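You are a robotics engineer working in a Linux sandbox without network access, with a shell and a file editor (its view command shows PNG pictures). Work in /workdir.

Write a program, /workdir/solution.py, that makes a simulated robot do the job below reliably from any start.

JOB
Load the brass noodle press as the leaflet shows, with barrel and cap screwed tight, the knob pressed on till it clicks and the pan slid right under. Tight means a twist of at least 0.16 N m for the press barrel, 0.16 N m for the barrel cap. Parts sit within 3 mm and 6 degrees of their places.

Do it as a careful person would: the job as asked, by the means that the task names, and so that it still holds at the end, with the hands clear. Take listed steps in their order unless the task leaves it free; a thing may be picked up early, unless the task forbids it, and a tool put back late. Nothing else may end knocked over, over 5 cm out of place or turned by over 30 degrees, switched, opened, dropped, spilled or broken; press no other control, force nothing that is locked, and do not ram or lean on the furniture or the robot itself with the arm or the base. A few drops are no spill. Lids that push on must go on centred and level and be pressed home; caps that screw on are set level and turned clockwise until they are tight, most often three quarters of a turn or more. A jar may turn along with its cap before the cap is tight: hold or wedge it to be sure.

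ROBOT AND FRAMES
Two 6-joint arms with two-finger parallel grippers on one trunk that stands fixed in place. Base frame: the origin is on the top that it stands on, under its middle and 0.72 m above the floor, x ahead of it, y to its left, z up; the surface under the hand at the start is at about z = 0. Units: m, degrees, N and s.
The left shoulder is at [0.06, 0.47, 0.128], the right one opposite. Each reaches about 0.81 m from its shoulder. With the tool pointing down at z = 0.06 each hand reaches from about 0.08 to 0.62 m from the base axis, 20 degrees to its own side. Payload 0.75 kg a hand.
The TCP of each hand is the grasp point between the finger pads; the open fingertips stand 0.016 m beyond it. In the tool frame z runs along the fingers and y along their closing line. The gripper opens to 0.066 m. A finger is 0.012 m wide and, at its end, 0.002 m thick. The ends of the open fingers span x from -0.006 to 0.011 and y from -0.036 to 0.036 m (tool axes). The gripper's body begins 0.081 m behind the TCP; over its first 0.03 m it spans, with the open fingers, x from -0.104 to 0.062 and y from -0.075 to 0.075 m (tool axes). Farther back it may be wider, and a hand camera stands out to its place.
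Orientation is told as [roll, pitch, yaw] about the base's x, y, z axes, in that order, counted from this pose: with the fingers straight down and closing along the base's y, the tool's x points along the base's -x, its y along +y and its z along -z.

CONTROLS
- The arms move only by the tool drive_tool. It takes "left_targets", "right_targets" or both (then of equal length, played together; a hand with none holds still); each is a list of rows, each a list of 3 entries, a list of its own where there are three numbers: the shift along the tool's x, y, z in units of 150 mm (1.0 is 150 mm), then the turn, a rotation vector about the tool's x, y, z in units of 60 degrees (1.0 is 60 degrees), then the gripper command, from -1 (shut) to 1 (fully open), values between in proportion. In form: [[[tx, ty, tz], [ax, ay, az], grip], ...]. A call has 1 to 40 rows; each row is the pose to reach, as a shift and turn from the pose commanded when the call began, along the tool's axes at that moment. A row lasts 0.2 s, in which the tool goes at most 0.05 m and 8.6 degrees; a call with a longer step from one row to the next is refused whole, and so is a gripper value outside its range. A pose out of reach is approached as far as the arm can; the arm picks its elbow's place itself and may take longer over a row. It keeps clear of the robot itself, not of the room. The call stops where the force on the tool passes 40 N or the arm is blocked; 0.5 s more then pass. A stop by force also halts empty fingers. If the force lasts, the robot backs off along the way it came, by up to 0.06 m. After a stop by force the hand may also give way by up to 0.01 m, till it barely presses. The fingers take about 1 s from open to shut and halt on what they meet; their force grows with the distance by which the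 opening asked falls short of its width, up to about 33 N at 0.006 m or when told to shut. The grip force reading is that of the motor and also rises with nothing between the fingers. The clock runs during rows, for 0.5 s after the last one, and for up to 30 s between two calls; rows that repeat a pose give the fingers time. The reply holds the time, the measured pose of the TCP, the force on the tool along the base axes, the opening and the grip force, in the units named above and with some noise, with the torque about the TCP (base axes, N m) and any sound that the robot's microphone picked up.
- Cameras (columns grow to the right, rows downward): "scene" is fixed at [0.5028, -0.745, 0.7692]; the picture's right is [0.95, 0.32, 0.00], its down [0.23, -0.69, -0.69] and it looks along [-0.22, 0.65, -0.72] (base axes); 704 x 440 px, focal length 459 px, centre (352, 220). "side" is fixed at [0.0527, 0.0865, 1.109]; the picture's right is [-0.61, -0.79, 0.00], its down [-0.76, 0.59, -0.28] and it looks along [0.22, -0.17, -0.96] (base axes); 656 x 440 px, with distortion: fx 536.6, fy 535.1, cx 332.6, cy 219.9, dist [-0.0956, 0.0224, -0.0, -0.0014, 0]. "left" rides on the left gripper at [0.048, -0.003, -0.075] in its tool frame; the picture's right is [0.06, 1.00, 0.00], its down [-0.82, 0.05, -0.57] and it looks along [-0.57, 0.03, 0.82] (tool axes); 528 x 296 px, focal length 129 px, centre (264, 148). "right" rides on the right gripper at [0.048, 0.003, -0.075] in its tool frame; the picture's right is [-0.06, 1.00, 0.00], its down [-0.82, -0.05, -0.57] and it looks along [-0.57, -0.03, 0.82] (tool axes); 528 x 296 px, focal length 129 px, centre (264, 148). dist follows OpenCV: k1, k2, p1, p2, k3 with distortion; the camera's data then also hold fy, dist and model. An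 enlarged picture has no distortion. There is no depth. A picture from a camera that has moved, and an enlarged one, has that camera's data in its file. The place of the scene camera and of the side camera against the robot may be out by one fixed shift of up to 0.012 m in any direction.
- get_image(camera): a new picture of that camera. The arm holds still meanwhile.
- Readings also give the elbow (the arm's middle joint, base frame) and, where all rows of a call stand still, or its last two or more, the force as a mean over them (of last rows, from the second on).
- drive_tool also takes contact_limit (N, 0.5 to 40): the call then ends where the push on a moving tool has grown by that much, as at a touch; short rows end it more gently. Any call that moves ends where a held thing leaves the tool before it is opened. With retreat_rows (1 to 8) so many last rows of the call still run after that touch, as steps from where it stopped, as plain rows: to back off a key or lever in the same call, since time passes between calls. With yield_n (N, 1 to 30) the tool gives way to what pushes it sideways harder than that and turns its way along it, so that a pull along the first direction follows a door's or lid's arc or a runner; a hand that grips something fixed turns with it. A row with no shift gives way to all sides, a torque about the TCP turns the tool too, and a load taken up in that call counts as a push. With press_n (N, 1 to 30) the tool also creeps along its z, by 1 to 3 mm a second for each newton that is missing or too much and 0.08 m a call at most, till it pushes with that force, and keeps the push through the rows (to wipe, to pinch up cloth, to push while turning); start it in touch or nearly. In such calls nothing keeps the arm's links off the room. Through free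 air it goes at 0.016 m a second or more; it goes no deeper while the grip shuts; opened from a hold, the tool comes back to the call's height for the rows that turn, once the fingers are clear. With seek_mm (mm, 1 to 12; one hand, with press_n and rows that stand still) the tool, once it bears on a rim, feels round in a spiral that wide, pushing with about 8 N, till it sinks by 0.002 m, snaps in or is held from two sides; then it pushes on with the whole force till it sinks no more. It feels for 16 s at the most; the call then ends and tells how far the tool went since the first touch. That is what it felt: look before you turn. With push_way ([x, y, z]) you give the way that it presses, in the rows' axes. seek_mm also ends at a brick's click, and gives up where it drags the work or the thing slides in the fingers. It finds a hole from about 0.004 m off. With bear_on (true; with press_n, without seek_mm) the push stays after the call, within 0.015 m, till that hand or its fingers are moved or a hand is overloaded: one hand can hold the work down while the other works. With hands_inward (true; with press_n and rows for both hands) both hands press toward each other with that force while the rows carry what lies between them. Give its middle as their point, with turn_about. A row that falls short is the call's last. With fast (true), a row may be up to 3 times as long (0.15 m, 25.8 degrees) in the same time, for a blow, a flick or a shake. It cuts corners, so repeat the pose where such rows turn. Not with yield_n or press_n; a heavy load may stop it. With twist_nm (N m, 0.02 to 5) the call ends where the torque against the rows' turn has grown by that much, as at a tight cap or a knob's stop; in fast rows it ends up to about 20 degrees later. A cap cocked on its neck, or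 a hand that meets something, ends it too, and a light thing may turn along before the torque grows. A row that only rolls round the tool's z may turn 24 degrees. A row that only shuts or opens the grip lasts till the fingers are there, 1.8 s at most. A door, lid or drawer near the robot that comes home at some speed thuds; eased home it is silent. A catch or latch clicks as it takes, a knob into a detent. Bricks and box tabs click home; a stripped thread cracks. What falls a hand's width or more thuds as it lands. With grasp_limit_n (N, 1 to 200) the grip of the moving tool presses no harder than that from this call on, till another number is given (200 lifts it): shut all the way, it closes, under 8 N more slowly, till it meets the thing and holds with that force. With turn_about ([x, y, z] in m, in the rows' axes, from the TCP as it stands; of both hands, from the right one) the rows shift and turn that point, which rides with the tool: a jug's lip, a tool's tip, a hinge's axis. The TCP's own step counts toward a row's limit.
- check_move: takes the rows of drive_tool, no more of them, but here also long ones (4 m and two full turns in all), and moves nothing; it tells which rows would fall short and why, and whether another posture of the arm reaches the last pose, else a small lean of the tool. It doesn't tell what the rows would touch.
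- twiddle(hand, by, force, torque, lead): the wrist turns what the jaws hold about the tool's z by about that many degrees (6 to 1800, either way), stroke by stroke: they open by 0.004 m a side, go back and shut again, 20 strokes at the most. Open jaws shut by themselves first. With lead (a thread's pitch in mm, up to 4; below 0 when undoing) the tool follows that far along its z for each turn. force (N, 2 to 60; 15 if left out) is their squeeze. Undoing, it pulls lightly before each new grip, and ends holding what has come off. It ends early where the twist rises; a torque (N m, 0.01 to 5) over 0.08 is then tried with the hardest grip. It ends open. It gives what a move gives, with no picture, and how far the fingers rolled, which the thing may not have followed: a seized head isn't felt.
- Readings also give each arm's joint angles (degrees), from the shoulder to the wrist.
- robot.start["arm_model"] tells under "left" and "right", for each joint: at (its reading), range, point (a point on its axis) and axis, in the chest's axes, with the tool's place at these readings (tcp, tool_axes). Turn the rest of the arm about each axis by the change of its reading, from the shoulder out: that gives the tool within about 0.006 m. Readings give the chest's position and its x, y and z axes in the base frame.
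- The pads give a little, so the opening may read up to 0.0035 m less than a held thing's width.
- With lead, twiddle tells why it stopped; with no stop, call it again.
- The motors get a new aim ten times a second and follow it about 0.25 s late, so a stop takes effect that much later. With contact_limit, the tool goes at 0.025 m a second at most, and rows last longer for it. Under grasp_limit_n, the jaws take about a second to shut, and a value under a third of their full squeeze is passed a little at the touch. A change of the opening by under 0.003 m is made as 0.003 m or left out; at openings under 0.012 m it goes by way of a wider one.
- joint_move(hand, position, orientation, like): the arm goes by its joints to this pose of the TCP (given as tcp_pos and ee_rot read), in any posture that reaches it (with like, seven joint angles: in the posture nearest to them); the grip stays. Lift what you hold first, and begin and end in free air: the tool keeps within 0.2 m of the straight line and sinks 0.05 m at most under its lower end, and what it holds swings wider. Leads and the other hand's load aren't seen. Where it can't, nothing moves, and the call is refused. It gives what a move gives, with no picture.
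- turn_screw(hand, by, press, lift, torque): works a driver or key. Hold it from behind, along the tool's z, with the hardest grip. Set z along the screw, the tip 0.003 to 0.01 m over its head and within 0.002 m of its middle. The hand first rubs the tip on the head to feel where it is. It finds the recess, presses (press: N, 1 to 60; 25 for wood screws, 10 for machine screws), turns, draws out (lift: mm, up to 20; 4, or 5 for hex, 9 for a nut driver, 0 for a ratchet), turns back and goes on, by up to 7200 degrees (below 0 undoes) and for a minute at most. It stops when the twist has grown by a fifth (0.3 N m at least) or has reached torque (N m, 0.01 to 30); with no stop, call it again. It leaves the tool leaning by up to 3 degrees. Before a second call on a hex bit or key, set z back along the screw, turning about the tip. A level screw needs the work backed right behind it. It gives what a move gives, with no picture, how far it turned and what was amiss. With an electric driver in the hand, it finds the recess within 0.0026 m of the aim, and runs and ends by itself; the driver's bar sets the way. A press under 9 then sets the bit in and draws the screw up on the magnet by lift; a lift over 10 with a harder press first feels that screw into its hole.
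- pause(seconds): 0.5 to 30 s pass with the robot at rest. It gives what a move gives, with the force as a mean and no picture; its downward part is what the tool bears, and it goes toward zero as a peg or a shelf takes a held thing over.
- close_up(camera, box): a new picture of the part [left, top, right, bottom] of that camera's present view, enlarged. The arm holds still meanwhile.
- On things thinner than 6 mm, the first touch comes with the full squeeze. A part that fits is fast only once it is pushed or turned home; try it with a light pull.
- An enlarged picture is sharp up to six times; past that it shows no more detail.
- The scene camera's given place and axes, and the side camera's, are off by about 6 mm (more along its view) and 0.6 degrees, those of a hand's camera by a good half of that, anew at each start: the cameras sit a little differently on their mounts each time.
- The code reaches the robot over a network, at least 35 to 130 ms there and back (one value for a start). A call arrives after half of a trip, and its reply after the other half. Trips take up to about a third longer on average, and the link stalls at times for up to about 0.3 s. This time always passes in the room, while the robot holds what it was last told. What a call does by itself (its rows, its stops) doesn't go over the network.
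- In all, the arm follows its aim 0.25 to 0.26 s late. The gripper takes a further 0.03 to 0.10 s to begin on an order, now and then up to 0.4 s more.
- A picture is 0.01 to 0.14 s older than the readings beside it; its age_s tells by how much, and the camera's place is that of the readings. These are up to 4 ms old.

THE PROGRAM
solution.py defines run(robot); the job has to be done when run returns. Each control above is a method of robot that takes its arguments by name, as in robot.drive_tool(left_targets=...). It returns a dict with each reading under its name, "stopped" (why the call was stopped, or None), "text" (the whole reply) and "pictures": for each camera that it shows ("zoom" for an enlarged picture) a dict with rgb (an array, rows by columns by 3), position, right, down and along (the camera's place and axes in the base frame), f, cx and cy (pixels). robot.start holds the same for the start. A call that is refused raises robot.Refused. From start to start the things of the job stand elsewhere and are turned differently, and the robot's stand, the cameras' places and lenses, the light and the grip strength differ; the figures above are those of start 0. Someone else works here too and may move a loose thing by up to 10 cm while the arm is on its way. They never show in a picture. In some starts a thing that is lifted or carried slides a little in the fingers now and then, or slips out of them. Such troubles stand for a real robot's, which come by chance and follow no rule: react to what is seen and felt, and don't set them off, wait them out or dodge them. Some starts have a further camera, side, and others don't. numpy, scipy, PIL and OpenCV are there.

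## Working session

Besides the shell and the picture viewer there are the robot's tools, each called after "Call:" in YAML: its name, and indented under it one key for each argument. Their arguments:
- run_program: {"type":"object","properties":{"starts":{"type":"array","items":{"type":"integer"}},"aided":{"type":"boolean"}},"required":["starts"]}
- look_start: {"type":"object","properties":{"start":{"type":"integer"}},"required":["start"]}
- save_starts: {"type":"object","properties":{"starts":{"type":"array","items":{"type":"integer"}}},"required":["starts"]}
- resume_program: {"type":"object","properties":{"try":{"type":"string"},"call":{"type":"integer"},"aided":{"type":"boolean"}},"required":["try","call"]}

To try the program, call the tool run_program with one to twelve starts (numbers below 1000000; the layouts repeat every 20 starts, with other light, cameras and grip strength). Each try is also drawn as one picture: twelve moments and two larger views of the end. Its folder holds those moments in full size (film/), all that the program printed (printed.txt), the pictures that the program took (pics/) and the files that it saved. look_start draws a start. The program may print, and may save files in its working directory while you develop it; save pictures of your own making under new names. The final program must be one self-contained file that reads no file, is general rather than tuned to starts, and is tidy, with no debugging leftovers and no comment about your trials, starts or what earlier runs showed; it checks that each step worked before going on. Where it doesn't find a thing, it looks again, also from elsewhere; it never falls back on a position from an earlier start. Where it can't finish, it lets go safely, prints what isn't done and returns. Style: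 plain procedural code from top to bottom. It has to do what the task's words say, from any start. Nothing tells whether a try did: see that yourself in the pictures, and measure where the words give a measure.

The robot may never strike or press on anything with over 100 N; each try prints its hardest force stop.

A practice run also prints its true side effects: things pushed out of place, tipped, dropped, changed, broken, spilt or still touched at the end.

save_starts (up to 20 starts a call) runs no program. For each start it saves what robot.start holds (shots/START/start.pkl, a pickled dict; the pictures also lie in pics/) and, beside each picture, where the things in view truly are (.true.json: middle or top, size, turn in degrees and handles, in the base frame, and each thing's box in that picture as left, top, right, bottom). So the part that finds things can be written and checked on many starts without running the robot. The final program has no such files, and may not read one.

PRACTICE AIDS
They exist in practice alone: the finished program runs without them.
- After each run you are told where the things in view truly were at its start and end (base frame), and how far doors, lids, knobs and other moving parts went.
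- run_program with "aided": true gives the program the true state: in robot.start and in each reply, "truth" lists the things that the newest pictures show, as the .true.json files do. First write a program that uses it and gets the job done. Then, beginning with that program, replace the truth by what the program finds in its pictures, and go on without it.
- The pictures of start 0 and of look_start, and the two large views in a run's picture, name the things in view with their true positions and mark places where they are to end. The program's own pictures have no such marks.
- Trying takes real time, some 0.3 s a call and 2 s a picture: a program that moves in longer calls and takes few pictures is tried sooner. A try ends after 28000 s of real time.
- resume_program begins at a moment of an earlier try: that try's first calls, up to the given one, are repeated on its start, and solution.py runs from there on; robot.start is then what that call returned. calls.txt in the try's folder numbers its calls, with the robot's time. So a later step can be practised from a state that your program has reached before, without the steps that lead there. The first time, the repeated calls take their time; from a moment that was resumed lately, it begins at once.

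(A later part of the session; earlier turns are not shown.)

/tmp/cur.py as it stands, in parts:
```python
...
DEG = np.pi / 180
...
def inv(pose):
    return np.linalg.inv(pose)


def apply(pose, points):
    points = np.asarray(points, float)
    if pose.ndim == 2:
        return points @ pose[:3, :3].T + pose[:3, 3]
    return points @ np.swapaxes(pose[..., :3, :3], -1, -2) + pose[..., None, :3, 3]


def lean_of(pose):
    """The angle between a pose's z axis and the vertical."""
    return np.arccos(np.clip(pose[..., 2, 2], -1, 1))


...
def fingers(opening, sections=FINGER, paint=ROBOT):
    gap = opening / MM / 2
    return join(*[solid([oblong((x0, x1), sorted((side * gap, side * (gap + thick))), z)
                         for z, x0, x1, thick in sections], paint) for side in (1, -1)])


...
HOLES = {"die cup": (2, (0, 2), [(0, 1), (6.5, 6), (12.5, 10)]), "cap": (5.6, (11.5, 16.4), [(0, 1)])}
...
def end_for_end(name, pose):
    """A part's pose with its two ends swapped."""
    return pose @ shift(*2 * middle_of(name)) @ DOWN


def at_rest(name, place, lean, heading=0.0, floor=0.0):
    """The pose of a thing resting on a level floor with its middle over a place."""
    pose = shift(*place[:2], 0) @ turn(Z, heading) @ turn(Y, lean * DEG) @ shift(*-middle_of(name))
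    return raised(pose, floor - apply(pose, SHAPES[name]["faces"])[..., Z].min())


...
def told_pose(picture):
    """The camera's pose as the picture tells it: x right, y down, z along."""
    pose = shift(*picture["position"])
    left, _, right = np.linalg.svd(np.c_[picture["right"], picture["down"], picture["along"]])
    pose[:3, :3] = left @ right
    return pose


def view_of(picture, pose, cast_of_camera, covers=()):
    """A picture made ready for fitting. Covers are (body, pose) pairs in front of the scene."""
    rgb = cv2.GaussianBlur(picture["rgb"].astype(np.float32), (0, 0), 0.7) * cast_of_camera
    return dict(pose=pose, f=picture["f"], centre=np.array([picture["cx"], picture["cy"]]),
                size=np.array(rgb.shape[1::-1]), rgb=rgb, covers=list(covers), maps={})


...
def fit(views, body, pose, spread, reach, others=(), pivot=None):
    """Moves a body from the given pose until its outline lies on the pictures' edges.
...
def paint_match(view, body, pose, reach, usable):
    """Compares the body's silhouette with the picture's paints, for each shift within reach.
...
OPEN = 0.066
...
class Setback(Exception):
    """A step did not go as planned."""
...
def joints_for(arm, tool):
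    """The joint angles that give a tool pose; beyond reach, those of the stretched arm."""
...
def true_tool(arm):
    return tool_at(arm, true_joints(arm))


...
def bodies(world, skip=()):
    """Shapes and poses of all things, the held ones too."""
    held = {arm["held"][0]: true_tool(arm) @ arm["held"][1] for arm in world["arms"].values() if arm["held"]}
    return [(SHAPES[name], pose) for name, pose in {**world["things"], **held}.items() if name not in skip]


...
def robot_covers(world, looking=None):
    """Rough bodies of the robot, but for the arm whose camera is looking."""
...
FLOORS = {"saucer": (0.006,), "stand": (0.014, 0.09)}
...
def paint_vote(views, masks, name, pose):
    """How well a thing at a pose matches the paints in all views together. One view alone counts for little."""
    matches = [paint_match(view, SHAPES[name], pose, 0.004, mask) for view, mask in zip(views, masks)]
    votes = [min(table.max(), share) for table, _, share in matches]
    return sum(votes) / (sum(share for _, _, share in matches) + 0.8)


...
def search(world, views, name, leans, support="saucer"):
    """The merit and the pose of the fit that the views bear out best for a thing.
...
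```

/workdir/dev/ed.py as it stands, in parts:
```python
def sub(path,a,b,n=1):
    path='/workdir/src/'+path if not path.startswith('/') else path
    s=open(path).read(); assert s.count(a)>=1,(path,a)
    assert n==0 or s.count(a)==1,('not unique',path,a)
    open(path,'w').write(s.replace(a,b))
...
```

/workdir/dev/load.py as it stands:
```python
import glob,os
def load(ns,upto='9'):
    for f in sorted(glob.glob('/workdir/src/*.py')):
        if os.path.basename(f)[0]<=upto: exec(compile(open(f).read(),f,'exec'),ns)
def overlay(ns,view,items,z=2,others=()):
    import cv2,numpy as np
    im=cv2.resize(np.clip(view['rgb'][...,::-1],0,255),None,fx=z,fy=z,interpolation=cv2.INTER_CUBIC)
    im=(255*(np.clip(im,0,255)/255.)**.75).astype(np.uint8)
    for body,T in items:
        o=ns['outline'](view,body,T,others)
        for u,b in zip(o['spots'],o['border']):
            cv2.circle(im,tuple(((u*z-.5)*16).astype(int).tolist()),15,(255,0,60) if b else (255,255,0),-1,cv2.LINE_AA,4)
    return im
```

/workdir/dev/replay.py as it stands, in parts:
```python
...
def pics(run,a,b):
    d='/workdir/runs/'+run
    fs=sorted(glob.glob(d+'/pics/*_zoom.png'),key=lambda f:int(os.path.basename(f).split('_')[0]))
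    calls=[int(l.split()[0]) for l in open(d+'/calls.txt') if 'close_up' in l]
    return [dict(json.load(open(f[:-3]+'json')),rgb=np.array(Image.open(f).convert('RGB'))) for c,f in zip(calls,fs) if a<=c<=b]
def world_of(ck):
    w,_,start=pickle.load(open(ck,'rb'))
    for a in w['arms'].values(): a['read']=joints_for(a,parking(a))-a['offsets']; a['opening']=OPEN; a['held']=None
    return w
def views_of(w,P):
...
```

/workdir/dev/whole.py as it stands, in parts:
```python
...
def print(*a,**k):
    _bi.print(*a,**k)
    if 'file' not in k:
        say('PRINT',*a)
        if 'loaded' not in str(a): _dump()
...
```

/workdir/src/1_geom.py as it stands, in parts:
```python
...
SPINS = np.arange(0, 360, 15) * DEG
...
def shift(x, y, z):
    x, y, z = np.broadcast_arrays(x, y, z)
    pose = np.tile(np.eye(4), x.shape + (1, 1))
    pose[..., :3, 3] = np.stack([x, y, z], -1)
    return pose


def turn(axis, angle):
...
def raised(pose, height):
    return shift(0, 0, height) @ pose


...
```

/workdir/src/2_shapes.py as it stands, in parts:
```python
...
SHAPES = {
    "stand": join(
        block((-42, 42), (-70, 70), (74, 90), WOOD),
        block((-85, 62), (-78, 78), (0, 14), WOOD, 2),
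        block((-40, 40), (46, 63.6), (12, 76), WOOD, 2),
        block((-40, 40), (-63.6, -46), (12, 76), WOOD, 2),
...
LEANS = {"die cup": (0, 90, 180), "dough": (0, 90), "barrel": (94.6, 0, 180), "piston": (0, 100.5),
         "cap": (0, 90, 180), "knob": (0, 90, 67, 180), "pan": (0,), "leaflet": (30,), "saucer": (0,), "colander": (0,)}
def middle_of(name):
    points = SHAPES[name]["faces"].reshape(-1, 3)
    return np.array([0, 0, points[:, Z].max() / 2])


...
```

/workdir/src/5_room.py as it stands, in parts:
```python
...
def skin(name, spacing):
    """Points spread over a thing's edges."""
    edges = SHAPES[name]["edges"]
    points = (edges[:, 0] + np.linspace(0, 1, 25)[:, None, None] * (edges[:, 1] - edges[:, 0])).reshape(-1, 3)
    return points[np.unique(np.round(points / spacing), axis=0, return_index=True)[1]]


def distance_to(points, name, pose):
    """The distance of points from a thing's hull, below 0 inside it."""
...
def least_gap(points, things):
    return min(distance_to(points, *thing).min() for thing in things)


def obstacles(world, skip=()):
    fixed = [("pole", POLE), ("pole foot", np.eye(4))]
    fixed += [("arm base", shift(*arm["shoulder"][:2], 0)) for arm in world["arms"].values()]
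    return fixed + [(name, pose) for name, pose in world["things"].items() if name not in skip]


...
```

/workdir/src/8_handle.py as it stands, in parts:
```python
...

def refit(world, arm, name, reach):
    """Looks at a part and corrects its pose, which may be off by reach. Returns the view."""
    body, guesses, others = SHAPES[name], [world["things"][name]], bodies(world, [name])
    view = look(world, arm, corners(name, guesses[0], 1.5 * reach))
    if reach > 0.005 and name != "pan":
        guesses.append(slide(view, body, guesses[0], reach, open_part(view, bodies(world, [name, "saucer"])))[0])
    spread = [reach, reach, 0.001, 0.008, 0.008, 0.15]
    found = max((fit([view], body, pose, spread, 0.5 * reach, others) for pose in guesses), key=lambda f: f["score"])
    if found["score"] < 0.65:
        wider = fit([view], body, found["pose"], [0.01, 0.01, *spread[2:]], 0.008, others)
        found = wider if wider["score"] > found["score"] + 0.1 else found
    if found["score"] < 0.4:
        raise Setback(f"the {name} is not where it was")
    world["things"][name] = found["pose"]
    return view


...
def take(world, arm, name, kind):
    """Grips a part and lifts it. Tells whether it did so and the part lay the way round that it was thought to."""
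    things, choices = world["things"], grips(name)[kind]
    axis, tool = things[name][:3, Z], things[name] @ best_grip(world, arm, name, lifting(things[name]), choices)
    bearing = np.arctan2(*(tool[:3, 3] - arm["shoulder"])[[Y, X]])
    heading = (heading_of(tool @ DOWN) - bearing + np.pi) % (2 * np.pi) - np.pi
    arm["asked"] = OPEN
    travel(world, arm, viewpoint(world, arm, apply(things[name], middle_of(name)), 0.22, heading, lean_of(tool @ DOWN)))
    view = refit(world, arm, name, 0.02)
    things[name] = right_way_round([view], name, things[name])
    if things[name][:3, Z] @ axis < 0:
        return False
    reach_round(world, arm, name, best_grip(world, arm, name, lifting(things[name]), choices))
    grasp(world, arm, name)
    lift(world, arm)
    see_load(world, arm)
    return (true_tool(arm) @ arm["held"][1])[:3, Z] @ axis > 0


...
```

```bash
cd /workdir/dev && cat > t32.py <<'EOF'
from replay import *
import replay
run='075_start321'
w=world_of('/workdir/runs/%s/ck_survey.pkl'%run); del w['things']['die cup']
_m=merit_of
def mo(views,masks,name,found,vote):
    r=_m(views,masks,name,found,vote)
    pts=apply(found['pose'],skin(name,0.012))
    gaps={n:round(1000*distance_to(pts,n,P).min()) for n,P in obstacles(w,[name])}
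    if r>0.2: print('    ',apply(found['pose'],middle_of(name))*1000,'lean %.0f score %.2f n%d vote %.2f merit %.2f'%(lean_of(found['pose'])/DEG,found['score'],found['count'],paint_vote(views,masks,name,found['pose']),r),'shares',np.array([paint_match(v,SHAPES[name],found['pose'],0.004,m)[2] for v,m in zip(views,masks)]).round(1),{n:g for n,g in gaps.items() if g<3})
    return r
replay.merit_of=mo
for a,b in [(33,52),(60,79),(80,99),(100,119)]:
    P=pics(run,a,b); print(len(P))
    V=views_of(w,P)
    for s in FLOORS:
        m,P=search(w,V,'die cup',LEANS['die cup'],s); print(a,s,'%.2f'%m,None if P is None else (P[:3,3]*1000,lean_of(P)/DEG))
EOF
python3 t32.py; grep -n "" ../runs/075_start166/log.txt | grep -i truth | tail -3; sed -n 1,132p ../src/2_shapes.py
```

```text
14
     [329.77  29.89   8.56] lean 180 score 0.63 n205 vote 0.41 merit 0.48 shares [0.  0.  0.  0.4 0.4 0.4 0.  0.  0.3 0.3 0.  0.  0.6 0.6] {'barrel': -10}
     [329.36  31.24   8.55] lean 0 score 0.67 n87 vote 0.42 merit 0.55 shares [0.  0.  0.  0.3 0.4 0.4 0.  0.  0.3 0.3 0.  0.  0.5 0.5] {'barrel': -10}
     [185.53 199.86   8.6 ] lean 180 score 0.55 n695 vote 0.39 merit 0.43 shares [0.9 0.9 0.9 1.  1.  1.  0.9 0.9 1.  0.  0.  0.  1.  1. ] {}
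     [185.89 200.32   8.72] lean 0 score 0.56 n399 vote 0.39 merit 0.48 shares [0.9 0.9 0.9 1.  1.  1.  0.9 0.9 1.  0.  0.  0.  1.  1. ] {}
     [332.59  31.01  19.07] lean 90 score 0.67 n116 vote 0.51 merit 0.55 shares [0.  0.  0.1 0.4 0.6 0.5 0.  0.  0.4 0.4 0.  0.  0.6 0.6] {'barrel': -10}
     [332.69  31.41  19.21] lean 90 score 0.74 n226 vote 0.50 merit 0.58 shares [0.  0.  0.1 0.4 0.6 0.5 0.  0.  0.4 0.4 0.  0.  0.6 0.6] {'barrel': -10}
     [327.5   13.08  19.4 ] lean 90 score 0.44 n248 vote 0.41 merit 0.39 shares [0.  0.  0.1 0.5 0.7 0.6 0.  0.  0.4 0.4 0.  0.  0.6 0.6] {'barrel': -4}
     [330.46  10.09  19.01] lean 90 score 0.23 n179 vote 0.28 merit 0.22 shares [0.  0.  0.  0.7 0.8 0.8 0.  0.  0.5 0.5 0.  0.  0.8 0.8] {'barrel': -1}
     [180.54 189.25  18.52] lean 90 score 0.29 n400 vote 0.23 merit 0.22 shares [0.9 0.9 0.9 1.  1.  1.  0.7 0.7 1.  0.  0.  0.  1.  0.9] {}
     [181.61 190.56  18.17] lean 90 score 0.34 n507 vote 0.25 merit 0.25 shares [0.9 0.9 0.9 1.  1.  1.  0.7 0.7 1.  0.  0.  0.  1.  0.9] {}
33 saucer 0.58 (array([324.44,  29.36,  19.21]), np.float64(90.02870727889844))
33 stand 0.00 None
14
     [330.58  27.47  18.97] lean 90 score 0.54 n135 vote 0.58 merit 0.52 shares [0.  0.  0.1 0.4 0.5 0.5 0.  0.  0.6 0.6 0.  0.  0.5 0.5] {'barrel': -9}
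     [330.59  27.02  19.07] lean 90 score 0.48 n175 vote 0.58 merit 0.49 shares [0.  0.  0.1 0.4 0.5 0.5 0.  0.  0.6 0.6 0.  0.  0.5 0.5] {'barrel': -8}
     [186.47 199.3    8.34] lean 180 score 0.62 n675 vote 0.43 merit 0.48 shares [0.8 0.9 0.9 1.  1.  1.  1.  1.  1.  0.  0.  0.  0.  0. ] {}
     [186.95 199.16   8.46] lean 0 score 0.62 n352 vote 0.43 merit 0.52 shares [0.8 0.9 0.9 1.  1.  1.  1.  1.  1.  0.  0.  0.  0.  0. ] {}
     [323.37  19.14   8.82] lean 180 score 0.30 n260 vote 0.34 merit 0.28 shares [0.  0.  0.  0.3 0.4 0.4 0.  0.  0.4 0.4 0.  0.  0.6 0.6] {'barrel': -11}
     [182.33 200.81  18.77] lean 90 score 0.29 n467 vote 0.35 merit 0.28 shares [1. 1. 1. 1. 1. 1. 1. 1. 1. 0. 0. 0. 0. 0.] {}
     [182.29 201.28  19.  ] lean 90 score 0.25 n381 vote 0.33 merit 0.25 shares [1. 1. 1. 1. 1. 1. 1. 1. 1. 0. 0. 0. 0. 0.] {}
     [320.41  25.26   8.5 ] lean 0 score 0.29 n131 vote 0.54 merit 0.41 shares [0.  0.  0.  0.1 0.2 0.2 0.  0.  0.3 0.3 0.  0.  0.4 0.4] {'barrel': -12}
60 saucer 0.52 (array([186.95, 199.15,  -0.04]), np.float64(0.02977205321539937))
60 stand 0.00 None
14
     [328.53  22.41  19.27] lean 90 score 0.45 n180 vote 0.54 merit 0.45 shares [0.  0.1 0.1 0.4 0.5 0.5 0.2 0.  0.2 0.2 0.  0.5 0.3 0.3] {'barrel': -6}
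     [328.87  29.84   8.72] lean 180 score 0.64 n142 vote 0.43 merit 0.49 shares [0.  0.  0.  0.3 0.4 0.4 0.  0.  0.1 0.1 0.  0.4 0.3 0.3] {'barrel': -11}
     [328.85  31.52   8.6 ] lean 0 score 0.52 n74 vote 0.46 merit 0.47 shares [0.  0.  0.  0.3 0.4 0.4 0.  0.  0.1 0.1 0.  0.4 0.2 0.2] {'barrel': -11}
     [331.97  30.51  19.46] lean 90 score 0.41 n194 vote 0.43 merit 0.38 shares [0.  0.  0.1 0.4 0.5 0.5 0.2 0.  0.3 0.3 0.  0.5 0.4 0.4] {'barrel': -14}
     [331.98  30.76  19.55] lean 90 score 0.54 n260 vote 0.44 merit 0.45 shares [0.  0.  0.1 0.4 0.5 0.5 0.2 0.  0.3 0.3 0.  0.5 0.4 0.4] {'barrel': -14}
     [187.79 198.39   8.21] lean 180 score 0.57 n525 vote 0.38 merit 0.44 shares [0.8 0.8 0.8 1.  1.  1.  1.  0.  0.  0.  0.  0.  0.1 0.2] {}
     [187.91 199.17   8.19] lean 0 score 0.57 n277 vote 0.38 merit 0.47 shares [0.8 0.8 0.9 1.  1.  1.  1.  0.  0.  0.  0.  0.  0.1 0.2] {}
     [193.33 191.97  18.98] lean 90 score 0.28 n346 vote 0.34 merit 0.27 shares [0.8 0.8 0.8 1.  1.  1.  1.  0.  0.  0.  0.  0.  0.1 0.1] {}
     [191.85 193.15  19.04] lean 90 score 0.33 n305 vote 0.34 merit 0.29 shares [0.8 0.8 0.8 1.  1.  1.  1.  0.  0.  0.  0.  0.  0.1 0.1] {}
     [336.38  28.13  19.18] lean 90 score 0.27 n217 vote 0.32 merit 0.26 shares [0.  0.1 0.1 0.6 0.8 0.8 0.3 0.  0.4 0.4 0.  0.7 0.6 0.6] {'barrel': -6}
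     [333.43  18.28  19.12] lean 90 score 0.32 n283 vote 0.32 merit 0.28 shares [0.  0.  0.1 0.6 0.8 0.7 0.3 0.  0.4 0.4 0.  0.7 0.6 0.6] {'barrel': -1}
     [335.29  21.91  19.22] lean 90 score 0.27 n222 vote 0.33 merit 0.26 shares [0.  0.  0.1 0.6 0.7 0.7 0.3 0.  0.4 0.4 0.  0.7 0.6 0.6] {'barrel': -6}
80 saucer 0.49 (array([328.87,  29.84,  17.22]), np.float64(179.99246266854985))
80 stand 0.00 None
14
     [330.02  29.81   8.73] lean 180 score 0.54 n239 vote 0.43 merit 0.44 shares [0.  0.  0.  0.4 0.4 0.4 0.  0.  0.3 0.3 0.  0.  0.6 0.6] {'barrel': -10}
     [329.42  31.88   8.58] lean 0 score 0.50 n122 vote 0.45 merit 0.47 shares [0.  0.  0.  0.3 0.4 0.4 0.  0.  0.3 0.3 0.  0.  0.5 0.5] {'barrel': -10}
     [332.74  31.34  19.24] lean 90 score 0.74 n225 vote 0.53 merit 0.60 shares [0.  0.  0.1 0.4 0.6 0.5 0.  0.  0.4 0.4 0.  0.  0.6 0.6] {'barrel': -10}
     [332.57  31.38  19.11] lean 90 score 0.67 n118 vote 0.55 merit 0.57 shares [0.  0.  0.1 0.4 0.6 0.5 0.  0.  0.4 0.4 0.  0.  0.6 0.6] {'barrel': -10}
     [185.9  199.77   8.56] lean 180 score 0.55 n701 vote 0.39 merit 0.43 shares [0.9 0.9 0.9 1.  1.  1.  0.9 0.9 1.  0.1 0.  0.  1.  1. ] {}
     [186.05 200.09   8.75] lean 0 score 0.55 n397 vote 0.39 merit 0.47 shares [0.9 0.9 0.9 1.  1.  1.  0.9 0.9 1.  0.1 0.  0.  1.  1. ] {}
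     [327.73  13.33  19.31] lean 90 score 0.42 n249 vote 0.42 merit 0.38 shares [0.  0.  0.1 0.5 0.6 0.6 0.  0.  0.4 0.4 0.  0.  0.6 0.6] {'barrel': -4}
     [331.29  16.5   19.13] lean 90 score 0.27 n168 vote 0.39 merit 0.29 shares [0.  0.  0.1 0.6 0.7 0.7 0.  0.  0.5 0.5 0.  0.  0.8 0.8] {'barrel': -2}
     [194.51 205.2   18.95] lean 90 score 0.22 n577 vote 0.28 merit 0.21 shares [0.9 1.  1.  1.  1.  1.  1.  1.  1.  0.1 0.  0.  1.  0.8] {}
     [192.55 205.51  18.76] lean 90 score 0.24 n507 vote 0.27 merit 0.22 shares [1.  1.  1.  1.  1.  1.  1.  1.  1.  0.1 0.  0.  1.  0.8] {}
     [181.21 189.83  18.48] lean 90 score 0.32 n510 vote 0.23 merit 0.24 shares [0.9 0.9 0.9 1.  1.  1.  0.7 0.7 1.  0.  0.  0.  1.  1. ] {}
     [180.68 189.21  18.42] lean 90 score 0.28 n408 vote 0.23 merit 0.21 shares [0.9 0.9 0.9 1.  1.  1.  0.7 0.7 1.  0.  0.  0.  1.  1. ] {}
100 saucer 0.60 (array([324.49,  29.3 ,  19.24]), np.float64(90.02583459308593))
100 stand 0.00 None
217:[474 533s] INSPECT piston True [ -0.59  -0.26 137.72] 0.3 truth ([0.329, 0.0, 0.182], 0, 123.0)
218:[474 533s] DONE piston truth ([0.329, 0.0, 0.182], 0, 123.0)
231:[495 561s] GRASP cap right opening 54.8 est [  73.25 -127.07   11.26] truth ([0.404, -0.126, 0.009], 0, 92.0) tilt 22


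# ---------------------------------------------------------------- models

WOOD, BRASS, GREEN, RED, WHITE, SHADED, STEEL, BLACK, ROBOT = range(9)


def loft(rings, paint):
    """A skin of four-sided faces over rings of points, from the bottom up. Each band may have its own paint."""
    points = np.array(rings, float) * MM
    ahead = np.roll(points, -1, 1)
    faces = np.stack([points[:-1], ahead[:-1], ahead[1:], points[1:]], 2).reshape(-1, 4, 3)
    index = np.arange(len(faces)).reshape(len(points) - 1, -1)
    first = 0 if np.allclose(points[0], points[-1]) else 1
    edges = np.concatenate([np.stack([points[first:-1], ahead[first:-1]], 2).reshape(-1, 2, 3),
                            faces[:, [0, 3]]])
    sides = np.concatenate([np.stack([np.roll(index, 1, 0)[first:], index[first:]], 2).reshape(-1, 2),
                            np.stack([index, np.roll(index, 1, 1)], 2).reshape(-1, 2)])
    normals = unit(np.cross(faces[:, 2] - faces[:, 0], faces[:, 3] - faces[:, 1]))
    sharp = np.sum(normals[sides[:, 0]] * normals[sides[:, 1]], 1) < 0.75
    return dict(faces=faces, normals=normals, paint=(0 * index + np.reshape(paint, (-1, 1))).ravel(),
                edges=edges, sides=sides, sharp=sharp)


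def lathe(profile, paint, facets=40):
    """A round body from (radius, height) pairs."""
    angle = np.arange(facets) * 2 * np.pi / facets
    circle = np.c_[np.cos(angle), np.sin(angle)] * (1 + (np.pi / facets) ** 2 / 3)
    return loft([np.c_[r * circle, np.full(facets, z)] for r, z in profile], paint)


def oblong(xs, ys, z, radius=0.0, inset=0.0):
    """A ring of points round a rectangle whose corners have the given radius."""
    steps = np.linspace(0, np.pi / 2, 4) if radius else np.array([np.pi / 4])
    corners = [(xs[1] - radius, ys[1] - radius), (xs[0] + radius, ys[1] - radius),
               (xs[0] + radius, ys[0] + radius), (xs[1] - radius, ys[0] + radius)]
    return np.array([(x + (radius - inset) * np.cos(a), y + (radius - inset) * np.sin(a), z)
                     for k, (x, y) in enumerate(corners) for a in steps + k * np.pi / 2])


def solid(rings, paint):
    """A loft with both ends closed."""
    ends = [np.tile(np.mean(ring, 0), (len(ring), 1)) for ring in (rings[0], rings[-1])]
    return loft([ends[0], *rings, ends[1]], paint)


def block(xs, ys, zs, paint, radius=0.0):
    """A box, its edges rounded by the given radius."""
    bevel = np.array([(0, 0.99), (0.29, 0.29), (1, 0)] if radius else [(0, 0)]) * radius
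    levels = [(zs[0] + rise, inset) for rise, inset in bevel]
    levels += [(zs[1] - rise, inset) for rise, inset in bevel[::-1]]
    return solid([oblong(xs, ys, z, radius, inset) for z, inset in levels], paint)


def join(*bodies):
    first = np.cumsum([0] + [len(body["faces"]) for body in bodies])
    whole = {key: np.concatenate([body[key] for body in bodies]) for key in bodies[0]}
    whole["sides"] = np.concatenate([body["sides"] + n for body, n in zip(bodies, first)])
    return whole


def size_of(body):
    return norm(np.ptp(body["faces"], axis=(0, 1)))


def moved(body, pose):
    return dict(body, faces=apply(pose, body["faces"]), edges=apply(pose, body["edges"]),
                normals=body["normals"] @ pose[:3, :3].T)


# Sections of a finger in the tool frame: z, x from, x to, thickness.
FINGER = np.array([(-70, -20, 29, 26), (-46, -14, 29, 24), (-38, -12, 22, 22),
                   (-25, -8.7, 16, 18.8), (15.3, -2.1, 7.5, 1.9)])


def fingers(opening, sections=FINGER, paint=ROBOT):
    gap = opening / MM / 2
    return join(*[solid([oblong((x0, x1), sorted((side * gap, side * (gap + thick))), z)
                         for z, x0, x1, thick in sections], paint) for side in (1, -1)])


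# Each thing's origin is in the middle of its foot. The pan goes into the stand along +x.
SHAPES = {
    "stand": join(
        block((-42, 42), (-70, 70), (74, 90), WOOD),
        block((-85, 62), (-78, 78), (0, 14), WOOD, 2),
        block((-40, 40), (46, 63.6), (12, 76), WOOD, 2),
        block((-40, 40), (-63.6, -46), (12, 76), WOOD, 2),
        block((46.5, 58.5), (-46, 46), (12, 34), WOOD, 2),
        lathe([(20.1, 90), (23.5, 90), (23.5, 96.5), (23, 97), (20.6, 97), (20.1, 96.5), (20.1, 90)], BRASS)),
    "die cup": lathe([(0, 0), (18.4, 0), (19, 0.6), (19, 16.3), (18.3, 17), (17.3, 17),
                      (17.3, 2), (0, 2)], BRASS),
    "dough": lathe([(0, 0), (12.6, 0), (15, 2.4), (15, 42.4), (12.6, 44.8), (0, 44.8)], GREEN),
    "barrel": lathe([(24.7, 0), (27.4, 0), (28.1, 0.7), (28.1, 13.7), (27.4, 14.4), (22.9, 14.4),
                     (22.9, 79), (21.9, 80), (21, 80), (20.5, 8), (24.7, 8), (24.7, 0)], BRASS),
    "piston": join(lathe([(0, 0), (18.5, 0), (18.9, 0.4), (18.9, 10.7), (0, 10.7)], [SHADED] * 3 + [WHITE]),
                   lathe([(0, 9), (4.9, 9), (4.9, 86.5), (3.4, 88), (0, 88)], STEEL, 20)),
    "cap": lathe([(5.6, 11.5), (24, 11.5), (24, 0), (27.8, 0), (27.8, 14.4), (25.8, 16.4),
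                  (5.6, 16.4), (5.6, 11.5)], BRASS),
    "knob": lathe([(0, 0), (14, 0), (12, 12.2), (20.2, 16.2), (21, 17.2), (21, 25.8), (20.2, 26.9),
                   (15.6, 30.6), (14, 31), (0, 31)], RED),
    "pan": join(solid([oblong((-50, 50), (-43, 43), z, 9, inset)
                       for z, inset in [(0, 1), (1, 0), (40, 0), (40, 1.6), (2, 1.6)]], STEEL),
                block((-98.5, -50), (-6, 6), (18.5, 37.5), BLACK)),
    "leaflet": block((0, 3), (-210, 210), (0, 305), WHITE),
    "saucer": lathe([(0, 0), (40, 0), (42, 5), (41, 6), (0, 6)], WHITE),
    "colander": lathe([(0, 0), (55, 0), (50, 18), (76, 40), (98, 75), (112, 122), (118, 125), (110, 125),
                       (96, 75), (74, 42), (48, 20), (0, 20)], STEEL, 28),
}

# The holes in a cup's closed end: their radius, the heights of the end's two faces, and (radius, count) of each circle.
HOLES = {"die cup": (2, (0, 2), [(0, 1), (6.5, 6), (12.5, 10)]), "cap": (5.6, (11.5, 16.4), [(0, 1)])}

# The leans (degrees) at which a thing can rest on the table, the likeliest first.
LEANS = {"die cup": (0, 90, 180), "dough": (0, 90), "barrel": (94.6, 0, 180), "piston": (0, 100.5),
         "cap": (0, 90, 180), "knob": (0, 90, 67, 180), "pan": (0,), "leaflet": (30,), "saucer": (0,), "colander": (0,)}


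def middle_of(name):
    points = SHAPES[name]["faces"].reshape(-1, 3)
    return np.array([0, 0, points[:, Z].max() / 2])


def end_for_end(name, pose):
    """A part's pose with its two ends swapped."""
    return pose @ shift(*2 * middle_of(name)) @ DOWN


def at_rest(name, place, lean, heading=0.0, floor=0.0):
    """The pose of a thing resting on a level floor with its middle over a place."""
    pose = shift(*place[:2], 0) @ turn(Z, heading) @ turn(Y, lean * DEG) @ shift(*-middle_of(name))
    return raised(pose, floor - apply(pose, SHAPES[name]["faces"])[..., Z].min())
```

```bash
cd /workdir/dev && cat > t33.py <<'EOF'
from replay import *
import replay
run='075_start166'
w=world_of('/workdir/runs/%s/ck_piston.pkl'%run); S=w['things']['stand']
def hand_view(p,hand='right'):
    arm=w['arms'][hand]
    arm['read']=joints_for(arm,told_pose(p)@inv(arm['camera'])); tool=true_tool(arm)
    return view_of(p,tool@arm['camera']@arm['mount'],arm['cast'],robot_covers(w,arm)+[(fingers(OPEN),tool)])
name='cap'; body=SHAPES[name]; others=bodies(w,[name]); ims=[]
for c in (525,528,530,557,560,562,570,576,603,630,657,660,703,705,732,735):
    P=pics(run,c,c)
    if not P: print('none',c); continue
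    v=hand_view(P[0])
    for lean in (0,180):
        pose=at_rest(name,(0.400,-0.095),lean)
        f=fit([v],body,pose,[0.02,0.02,0.001,0.008,0.008,0.15],0.01,others)
        out='%d lean %3d level %.2f'%(c,lean,f['score'])
        for sp,r in [([0.01,0.01,0.006,0.3,0.3,0.15],0.008)]:
            g=fit([v],body,f['pose'],sp,r,others)
            out+=' | free %.2f mid %s axis %s lean %.0f'%(g['score'],(apply(inv(S)@g['pose'],middle_of(name))*1000).round(1),g['pose'][:3,2],lean_of(g['pose'])/DEG)
            g=fit([v],body,g['pose'],sp,r,others)
            out+=' | again %.2f mid %s lean %.0f gap %.0f'%(g['score'],(apply(inv(S)@g['pose'],middle_of(name))*1000).round(1),lean_of(g['pose'])/DEG,1000*least_gap(apply(g['pose'],skin(name,0.012)),obstacles(w,[name])))
        print(out)
EOF
python3 t33.py; python3 - <<'EOF'
import json,glob
print(open('/workdir/runs/075_start166/calls.txt').read().split('\n')[494:504])
EOF
```

```text
525 lean   0 level 0.46 | free 0.47 mid [ 57.2 -89.1  11.1] axis [ 0.08 -0.26  0.96] lean 16 | again 0.53 mid [ 56.9 -88.3  10.3] lean 13 gap -7
525 lean 180 level 0.46 | free 0.61 mid [ 56.3 -87.9   7.2] axis [-0.17  0.17 -0.97] lean 166 | again 0.59 mid [ 56.4 -88.1   7.4] lean 165 gap -5
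528 lean   0 level 0.39 | free 0.57 mid [ 52.8 -85.    7.8] axis [-0.16 -0.18  0.97] lean 14 | again 0.56 mid [ 49.8 -80.4   3.7] lean 21 gap -7
528 lean 180 level 0.41 | free 0.66 mid [ 59.2 -91.   18.4] axis [-0.07  0.22 -0.97] lean 167 | again 0.89 mid [ 60.7 -92.4  20.7] lean 158 gap 8
530 lean   0 level 0.20 | free 0.37 mid [ 56.4 -91.3  14.2] axis [-0.14 -0.08  0.99] lean 9 | again 0.37 mid [ 57.2 -92.2  15.2] lean 11 gap -7
530 lean 180 level 0.20 | free 0.84 mid [ 58.1 -92.5  18.8] axis [ 0.    0.37 -0.93] lean 158 | again 0.84 mid [ 58.1 -92.5  18.9] lean 158 gap 7
557 lean   0 level 0.44 | free 0.65 mid [ 59.5 -92.8  13.9] axis [-0.25  0.39  0.89] lean 27 | again 0.56 mid [ 59.1 -92.5  16.3] lean 34 gap -6
557 lean 180 level 0.63 | free 0.71 mid [ 59.3 -92.3  14.2] axis [ 0.15 -0.06 -0.99] lean 171 | again 0.70 mid [ 59.2 -92.3  14.4] lean 171 gap -5
560 lean   0 level 0.44 | free 0.64 mid [ 59.1 -93.8  19. ] axis [-0.01 -0.4   0.92] lean 24 | again 0.68 mid [ 58.7 -93.9  19.6] lean 24 gap 4
560 lean 180 level 0.39 | free 0.78 mid [ 58.5 -93.   17.9] axis [ 0.01  0.37 -0.93] lean 158 | again 0.79 mid [ 58.3 -93.   18.2] lean 158 gap 6
562 lean   0 level 0.34 | free 0.59 mid [ 58.4 -92.9  14.8] axis [0.05 0.05 1.  ] lean 4 | again 0.58 mid [ 58.4 -92.9  14.9] lean 5 gap -6
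562 lean 180 level 0.56 | free 0.66 mid [ 58.4 -92.7  12.8] axis [ 0.02  0.14 -0.99] lean 172 | again 0.64 mid [ 58.4 -92.7  12.8] lean 172 gap -5
570 lean   0 level 0.23 | free 0.60 mid [ 57.6 -93.5  16.3] axis [-0.03  0.    1.  ] lean 2 | again 0.58 mid [ 57.6 -93.5  16.6] lean 2 gap -6
570 lean 180 level 0.48 | free 0.58 mid [ 57.7 -93.3  14.1] axis [ 0.04  0.06 -1.  ] lean 176 | again 0.59 mid [ 57.8 -93.3  14. ] lean 174 gap -2
576 lean   0 level 0.35 | free 0.49 mid [ 58.1 -93.3  15.8] axis [ 0.04 -0.16  0.99] lean 10 | again 0.50 mid [ 58.4 -93.4  17.7] lean 13 gap -1
576 lean 180 level 0.45 | free 0.60 mid [ 58.3 -92.8  15.2] axis [ 0.05  0.27 -0.96] lean 164 | again 0.60 mid [ 58.3 -92.7  15.5] lean 163 gap -1
603 lean   0 level 0.26 | free 0.88 mid [ 58.9 -93.8  20.4] axis [ 0.05 -0.65  0.76] lean 41 | again 0.87 mid [ 59.  -93.6  19.2] lean 48 gap 8
603 lean 180 level 0.38 | free 0.95 mid [ 59.  -93.   17.2] axis [-0.02  0.4  -0.91] lean 156 | again 0.95 mid [ 59.  -93.3  17.7] lean 157 gap 6
630 lean   0 level 0.26 | free 0.43 mid [ 61.5 -89.8  16.2] axis [ 0.16 -0.11  0.98] lean 11 | again 0.45 mid [ 61.7 -89.8  16.6] lean 10 gap -2
630 lean 180 level 0.30 | free 0.48 mid [ 62.  -89.8  15. ] axis [-0.19  0.05 -0.98] lean 169 | again 0.50 mid [ 63.7 -90.1  17.6] lean 167 gap 2
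657 lean   0 level 0.58 | free 0.72 mid [ 58.7 -91.7  17.3] axis [-0.05  0.3   0.95] lean 18 | again 0.68 mid [ 58.7 -91.5  17.4] lean 22 gap -2
657 lean 180 level 0.59 | free 0.69 mid [ 58.8 -91.5  14.4] axis [ 0.02 -0.04 -1.  ] lean 177 | again 0.69 mid [ 58.7 -91.4  14.8] lean 177 gap -5
660 lean   0 level 0.50 | free 0.65 mid [ 59.3 -93.9  18.4] axis [-0.02 -0.3   0.95] lean 18 | again 0.67 mid [ 58.7 -94.9  19.3] lean 24 gap 4
660 lean 180 level 0.43 | free 0.79 mid [ 58.9 -93.8  17.1] axis [ 0.01  0.37 -0.93] lean 158 | again 0.80 mid [ 58.8 -93.9  17.3] lean 158 gap 5
703 lean   0 level 0.39 | free 0.53 mid [ 58.9 -82.4   8.7] axis [-0.08 -0.12  0.99] lean 8 | again 0.52 mid [ 59.  -82.1   8.5] lean 9 gap -3
703 lean 180 level 0.43 | free 0.91 mid [ 58.4 -93.   18.1] axis [ 0.01  0.36 -0.93] lean 159 | again 0.91 mid [ 58.4 -93.3  18.4] lean 158 gap 5
705 lean   0 level 0.20 | free 0.39 mid [ 57.2 -91.5  14.8] axis [-0.11 -0.09  0.99] lean 8 | again 0.33 mid [ 60.1 -93.5  19.7] lean 11 gap -2
705 lean 180 level 0.31 | free 0.86 mid [ 59.7 -92.7  19.7] axis [ 0.01  0.35 -0.94] lean 159 | again 0.82 mid [ 59.5 -92.5  19.5] lean 158 gap 7
732 lean   0 level 0.39 | free 0.63 mid [ 58.7 -91.3  16.9] axis [-0.09  0.15  0.99] lean 10 | again 0.61 mid [ 58.7 -91.3  18.2] lean 13 gap -5
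732 lean 180 level 0.60 | free 0.68 mid [ 58.8 -91.5  14.2] axis [ 0.03 -0.05 -1.  ] lean 177 | again 0.68 mid [ 58.7 -91.3  14.9] lean 177 gap -7
735 lean   0 level 0.34 | free 0.47 mid [ 60.6 -85.8  11.1] axis [-0.09 -0.1   0.99] lean 8 | again 0.81 mid [ 58.  -94.5  19.7] lean 21 gap 4
735 lean 180 level 0.33 | free 0.72 mid [ 58.  -94.6  17.5] axis [ 0.    0.3  -0.95] lean 163 | again 0.91 mid [ 57.9 -94.   18.2] lean 158 gap 6
['495 561.0 s drive_tool', '496 562.8 s drive_tool', '497 562.9 s close_up', '498 566.8 s drive_tool', '499 568.1 s drive_tool', '500 569.6 s drive_tool', '501 571.6 s drive_tool', '502 572.4 s joint_move', '503 575.6 s drive_tool', '504 575.7 s close_up']
```

```bash
cd /workdir/dev && cat ed.py && cat > e7.py <<'EOF'
from ed import sub
sub('../src/8_handle.py','''def refit(world, arm, name, reach):''','''def fit_askew(view, name, pose, others):
    """The best fit of a part that lies near a pose, but with one side up on another thing."""
    middle = shift(*apply(pose, middle_of(name)))
    tips = raised(middle, 0.008) @ turn(Z, SPINS[::6]) @ turn(Y, 18 * DEG) @ turn(Z, -SPINS[::6]) @ inv(middle)
    guesses = [*tips @ pose, *tips @ end_for_end(name, pose)] if name in HOLES else tips @ pose
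    return max((fit([view], SHAPES[name], guess, [0.01, 0.01, 0.006, 0.2, 0.2, 0.15], 0.006, others)
                for guess in guesses), key=lambda f: f["score"])


def refit(world, arm, name, reach):''')
sub('../src/8_handle.py','''    if found["score"] < 0.4:
        raise Setback(f"the {name} is not where it was")''','''    if found["score"] < 0.65 and least_gap(apply(found["pose"], skin(name, 0.012)), obstacles(world, [name])) < 0.01:
        askew = fit_askew(view, name, found["pose"], others)
        found = askew if askew["score"] > max(found["score"] + 0.15, 0.7) else found
    if found["score"] < 0.4:
        raise Setback(f"the {name} is not where it was")''')
sub('../src/8_handle.py','''    if things[name][:3, Z] @ axis < 0:
        return False''','''    if things[name][:3, Z] @ axis < np.cos(15 * DEG):
        return False''')
sub('../src/8_handle.py','''Tells whether it did so and the part lay the way round that it was thought to.''','''Tells whether it did so and the part lay the way that it was thought to.''')
EOF
python3 e7.py; cat ../src/1_geom.py | sed -n 20,100p
cat > t34.py <<'EOF'
from replay import *
import replay,time
run='075_start166'
w=world_of('/workdir/runs/%s/ck_piston.pkl'%run); S=w['things']['stand']
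def hand_view(p,hand='right'):
    arm=w['arms'][hand]
    arm['read']=joints_for(arm,told_pose(p)@inv(arm['camera'])); tool=true_tool(arm)
    return view_of(p,tool@arm['camera']@arm['mount'],arm['cast'],robot_covers(w,arm)+[(fingers(OPEN),tool)])
name='cap'; true=None
def show(P): return 'mid %s lean %.0f axis %s'%((apply(inv(S)@P,middle_of(name))*1000).round(1),lean_of(P)/DEG,P[:3,2])
_fit=fit; last=[]
def f2(*a,**k):
    r=_fit(*a,**k); last.append(round(r['score'],2)); return r
replay.fit=f2
for c in (603,525,528,530,557,560,562,570,576,630,657,660,703,705,732,735):
    v=hand_view(pics(run,c,c)[0]); replay.look=lambda *a: v
    for tag,pose,reach in [('level',at_rest(name,(0.400,-0.095),0),0.02),('true',true,0.005)]:
        if pose is None: continue
        w['things'][name]=pose; t=time.time(); last.clear()
        try: refit(w,w['arms']['right'],name,reach); r=show(w['things'][name])
        except Setback as e: r=str(e)
        print(c,tag,r,[float(x) for x in last],'%.1fs'%(time.time()-t))
    if true is None: true=w['things'][name]
EOF
python3 t34.py
```

```text
def sub(path,a,b,n=1):
    path='/workdir/src/'+path if not path.startswith('/') else path
    s=open(path).read(); assert s.count(a)>=1,(path,a)
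    assert n==0 or s.count(a)==1,('not unique',path,a)
    open(path,'w').write(s.replace(a,b))
def redef(path,name,text):
    import re
    path='/workdir/src/'+path
    s=open(path).read()
    m=re.search(r'^def %s\(.*?(?=^\S|\Z)'%name,s,re.S|re.M)
    m=re.compile(r'^def %s\(.*?\n(?=\n\n\S|\Z)'%name,re.S|re.M).search(s); assert m,name
    new=text.strip('\n')+'\n' if text.strip() else ''
    s=s[:m.start()]+new+(s[m.end():] if new else s[m.end():].lstrip('\n'))
    open(path,'w').write(s)


# ---------------------------------------------------------------- poses

def norm(v):
    return np.linalg.norm(v, axis=-1)


def unit(v):
    return v / np.maximum(norm(v), 1e-12)[..., None]


def ramp(value, zero, one):
    return np.clip((value - zero) / (one - zero), 0, 1)


def shift(x, y, z):
    x, y, z = np.broadcast_arrays(x, y, z)
    pose = np.tile(np.eye(4), x.shape + (1, 1))
    pose[..., :3, 3] = np.stack([x, y, z], -1)
    return pose


def turn(axis, angle):
    i, j = (axis + 1) % 3, (axis + 2) % 3
    pose = np.tile(np.eye(4), np.shape(angle) + (1, 1))
    pose[..., i, i] = pose[..., j, j] = np.cos(angle)
    pose[..., j, i] = np.sin(angle)
    pose[..., i, j] = -np.sin(angle)
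    return pose


def from_vector(vector):
    """The pose made of a shift and a rotation vector."""
    pose = shift(*vector[:3])
    pose[:3, :3] = Rotation.from_rotvec(vector[3:]).as_matrix()
    return pose


def to_vector(pose):
    return np.r_[pose[:3, 3], Rotation.from_matrix(pose[:3, :3]).as_rotvec()]


def inv(pose):
    return np.linalg.inv(pose)


def apply(pose, points):
    points = np.asarray(points, float)
    if pose.ndim == 2:
        return points @ pose[:3, :3].T + pose[:3, 3]
    return points @ np.swapaxes(pose[..., :3, :3], -1, -2) + pose[..., None, :3, 3]


def lean_of(pose):
    """The angle between a pose's z axis and the vertical."""
    return np.arccos(np.clip(pose[..., 2, 2], -1, 1))


def heading_of(pose):
    return np.arctan2(pose[..., 1, 0], pose[..., 0, 0])


def levelled(pose):
    """The pose stood upright by the shortest turn about its origin."""
    axis = np.cross(pose[:3, Z], [0, 0, 1.0])
    out = from_vector(np.r_[0, 0, 0, unit(axis) * lean_of(pose)]) @ pose
    out[:3, 3] = pose[:3, 3]
    return out


def raised(pose, height):
    return shift(0, 0, height) @ pose


DOWN = turn(Y, np.pi)


def hand_pose(x, y, z, heading=0.0, tilt=0.0):
    """Fingers down, then swung by tilt toward the heading."""
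    return shift(x, y, z) @ turn(Z, heading) @ turn(Y, -tilt) @ DOWN
603 level mid [ 59.  -93.1  17.5] lean 157 axis [-0.01  0.4  -0.92] [0.26, 0.25, 0.27, 0.77, 0.73, 0.72, 0.9, 0.92, 0.78, 0.94, 0.95] 1.2s
525 level mid [ 55.6 -88.    8.5] lean 0 axis [-0. -0.  1.] [0.46, 0.44, 0.47, 0.42, 0.53, 0.49, 0.57, 0.56, 0.55, 0.52, 0.54] 1.0s
525 true the cap is not where it was [0.39, 0.49, 0.47, 0.54, 0.54, 0.51, 0.42, 0.55, 0.49, 0.48] 0.8s
528 level mid [ 60.5 -92.2  20.5] lean 158 axis [-0.01  0.37 -0.93] [0.39, 0.41, 0.4, 0.79, 0.45, 0.48, 0.79, 0.86, 0.36, 0.34, 0.91] 1.0s
528 true mid [ 58.7 -90.9  18.4] lean 156 axis [-0.04  0.4  -0.92] [0.85] 0.0s
530 level mid [ 58.  -92.5  18.8] lean 158 axis [ 0.    0.37 -0.93] [0.2, 0.19, 0.22, 0.74, 0.31, 0.36, 0.76, 0.83, 0.28, 0.28, 0.85] 1.4s
530 true mid [ 57.9 -92.3  18.7] lean 157 axis [ 0.01  0.38 -0.92] [0.82] 0.1s
557 level mid [ 58.8 -92.5  18. ] lean 159 axis [ 0.01  0.36 -0.93] [0.44, 0.44, 0.46, 0.54, 0.64, 0.55, 0.77, 0.68, 0.57, 0.72, 0.91] 1.0s
557 true mid [ 58.7 -92.4  18.4] lean 157 axis [ 0.01  0.39 -0.92] [0.92] 0.0s
560 level mid [ 58.4 -93.   18. ] lean 158 axis [ 0.01  0.37 -0.93] [0.44, 0.45, 0.46, 0.48, 0.61, 0.37, 0.67, 0.38, 0.77, 0.78, 0.76] 1.2s
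560 true mid [ 58.5 -92.9  18. ] lean 157 axis [ 0.01  0.39 -0.92] [0.79] 0.1s
562 level mid [ 58.2 -92.2  19.1] lean 159 axis [ 0.01  0.36 -0.93] [0.34, 0.36, 0.48, 0.66, 0.66, 0.55, 0.54, 0.61, 0.57, 0.58, 0.77] 1.4s
562 true mid [ 58.2 -92.2  18.3] lean 157 axis [-0.01  0.39 -0.92] [0.71] 0.1s
570 level the cap is not where it was [0.23, 0.25, 0.37, 0.57, 0.57, 0.57, 0.55, 0.52, 0.64, 0.56, 0.57] 1.3s
570 true mid [ 57.2 -92.7  19.3] lean 157 axis [-0.01  0.39 -0.92] [0.72] 0.1s
576 level the cap is not where it was [0.35, 0.35, 0.37, 0.51, 0.46, 0.51, 0.5, 0.61, 0.43, 0.55, 0.59] 1.4s
576 true mid [ 57.9 -92.9  18.3] lean 157 axis [-0.    0.39 -0.92] [0.56, 0.66, 0.58, 0.61, 0.48, 0.5, 0.54, 0.51, 0.46, 0.47] 1.2s
630 level the cap is not where it was [0.26, 0.1, 0.25, 0.41, 0.47, 0.35, 0.47, 0.47, 0.46, 0.39, 0.46] 1.0s
630 true the cap is not where it was [0.08, 0.39, 0.41, 0.43, 0.46, 0.49, 0.37, 0.45, 0.47, 0.46] 0.8s
657 level mid [ 58.7 -91.7  18.1] lean 158 axis [ 0.02  0.37 -0.93] [0.58, 0.57, 0.58, 0.66, 0.74, 0.68, 0.63, 0.7, 0.69, 0.71, 0.85] 1.0s
657 true mid [ 58.9 -91.8  18.2] lean 157 axis [-0.01  0.39 -0.92] [0.83] 0.0s
660 level mid [ 58.9 -93.8  17.1] lean 158 axis [ 0.01  0.37 -0.93] [0.5, 0.51, 0.53, 0.49, 0.38, 0.45, 0.67, 0.52, 0.78, 0.8, 0.8] 1.0s
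660 true mid [ 58.6 -93.8  17.6] lean 157 axis [ 0.01  0.39 -0.92] [0.81] 0.0s
703 level mid [ 58.4 -93.1  18.2] lean 158 axis [-0.01  0.37 -0.93] [0.39, 0.39, 0.38, 0.77, 0.35, 0.37, 0.78, 0.91, 0.27, 0.46, 0.9] 1.2s
703 true mid [ 58.3 -92.2  17.7] lean 157 axis [-0.01  0.39 -0.92] [0.9] 0.1s
705 level mid [ 59.5 -92.5  19.5] lean 158 axis [ 0.    0.37 -0.93] [0.2, 0.17, 0.2, 0.77, 0.25, 0.31, 0.79, 0.8, 0.22, 0.3, 0.8] 1.3s
705 true mid [ 59.4 -92.3  19.4] lean 157 axis [ 0.01  0.38 -0.92] [0.8] 0.1s
732 level mid [ 58.6 -91.7  18.5] lean 158 axis [ 0.02  0.37 -0.93] [0.39, 0.38, 0.41, 0.6, 0.74, 0.66, 0.68, 0.69, 0.68, 0.69, 0.85] 1.0s
732 true mid [ 58.7 -91.8  18.3] lean 157 axis [-0.    0.39 -0.92] [0.84] 0.0s
735 level mid [ 57.9 -94.   18.2] lean 158 axis [-0.01  0.37 -0.93] [0.34, 0.34, 0.34, 0.43, 0.26, 0.41, 0.82, 0.29, 0.36, 0.53, 0.92] 1.1s
735 true mid [ 58.1 -92.9  17.7] lean 157 axis [-0.01  0.39 -0.92] [0.88] 0.1s
```

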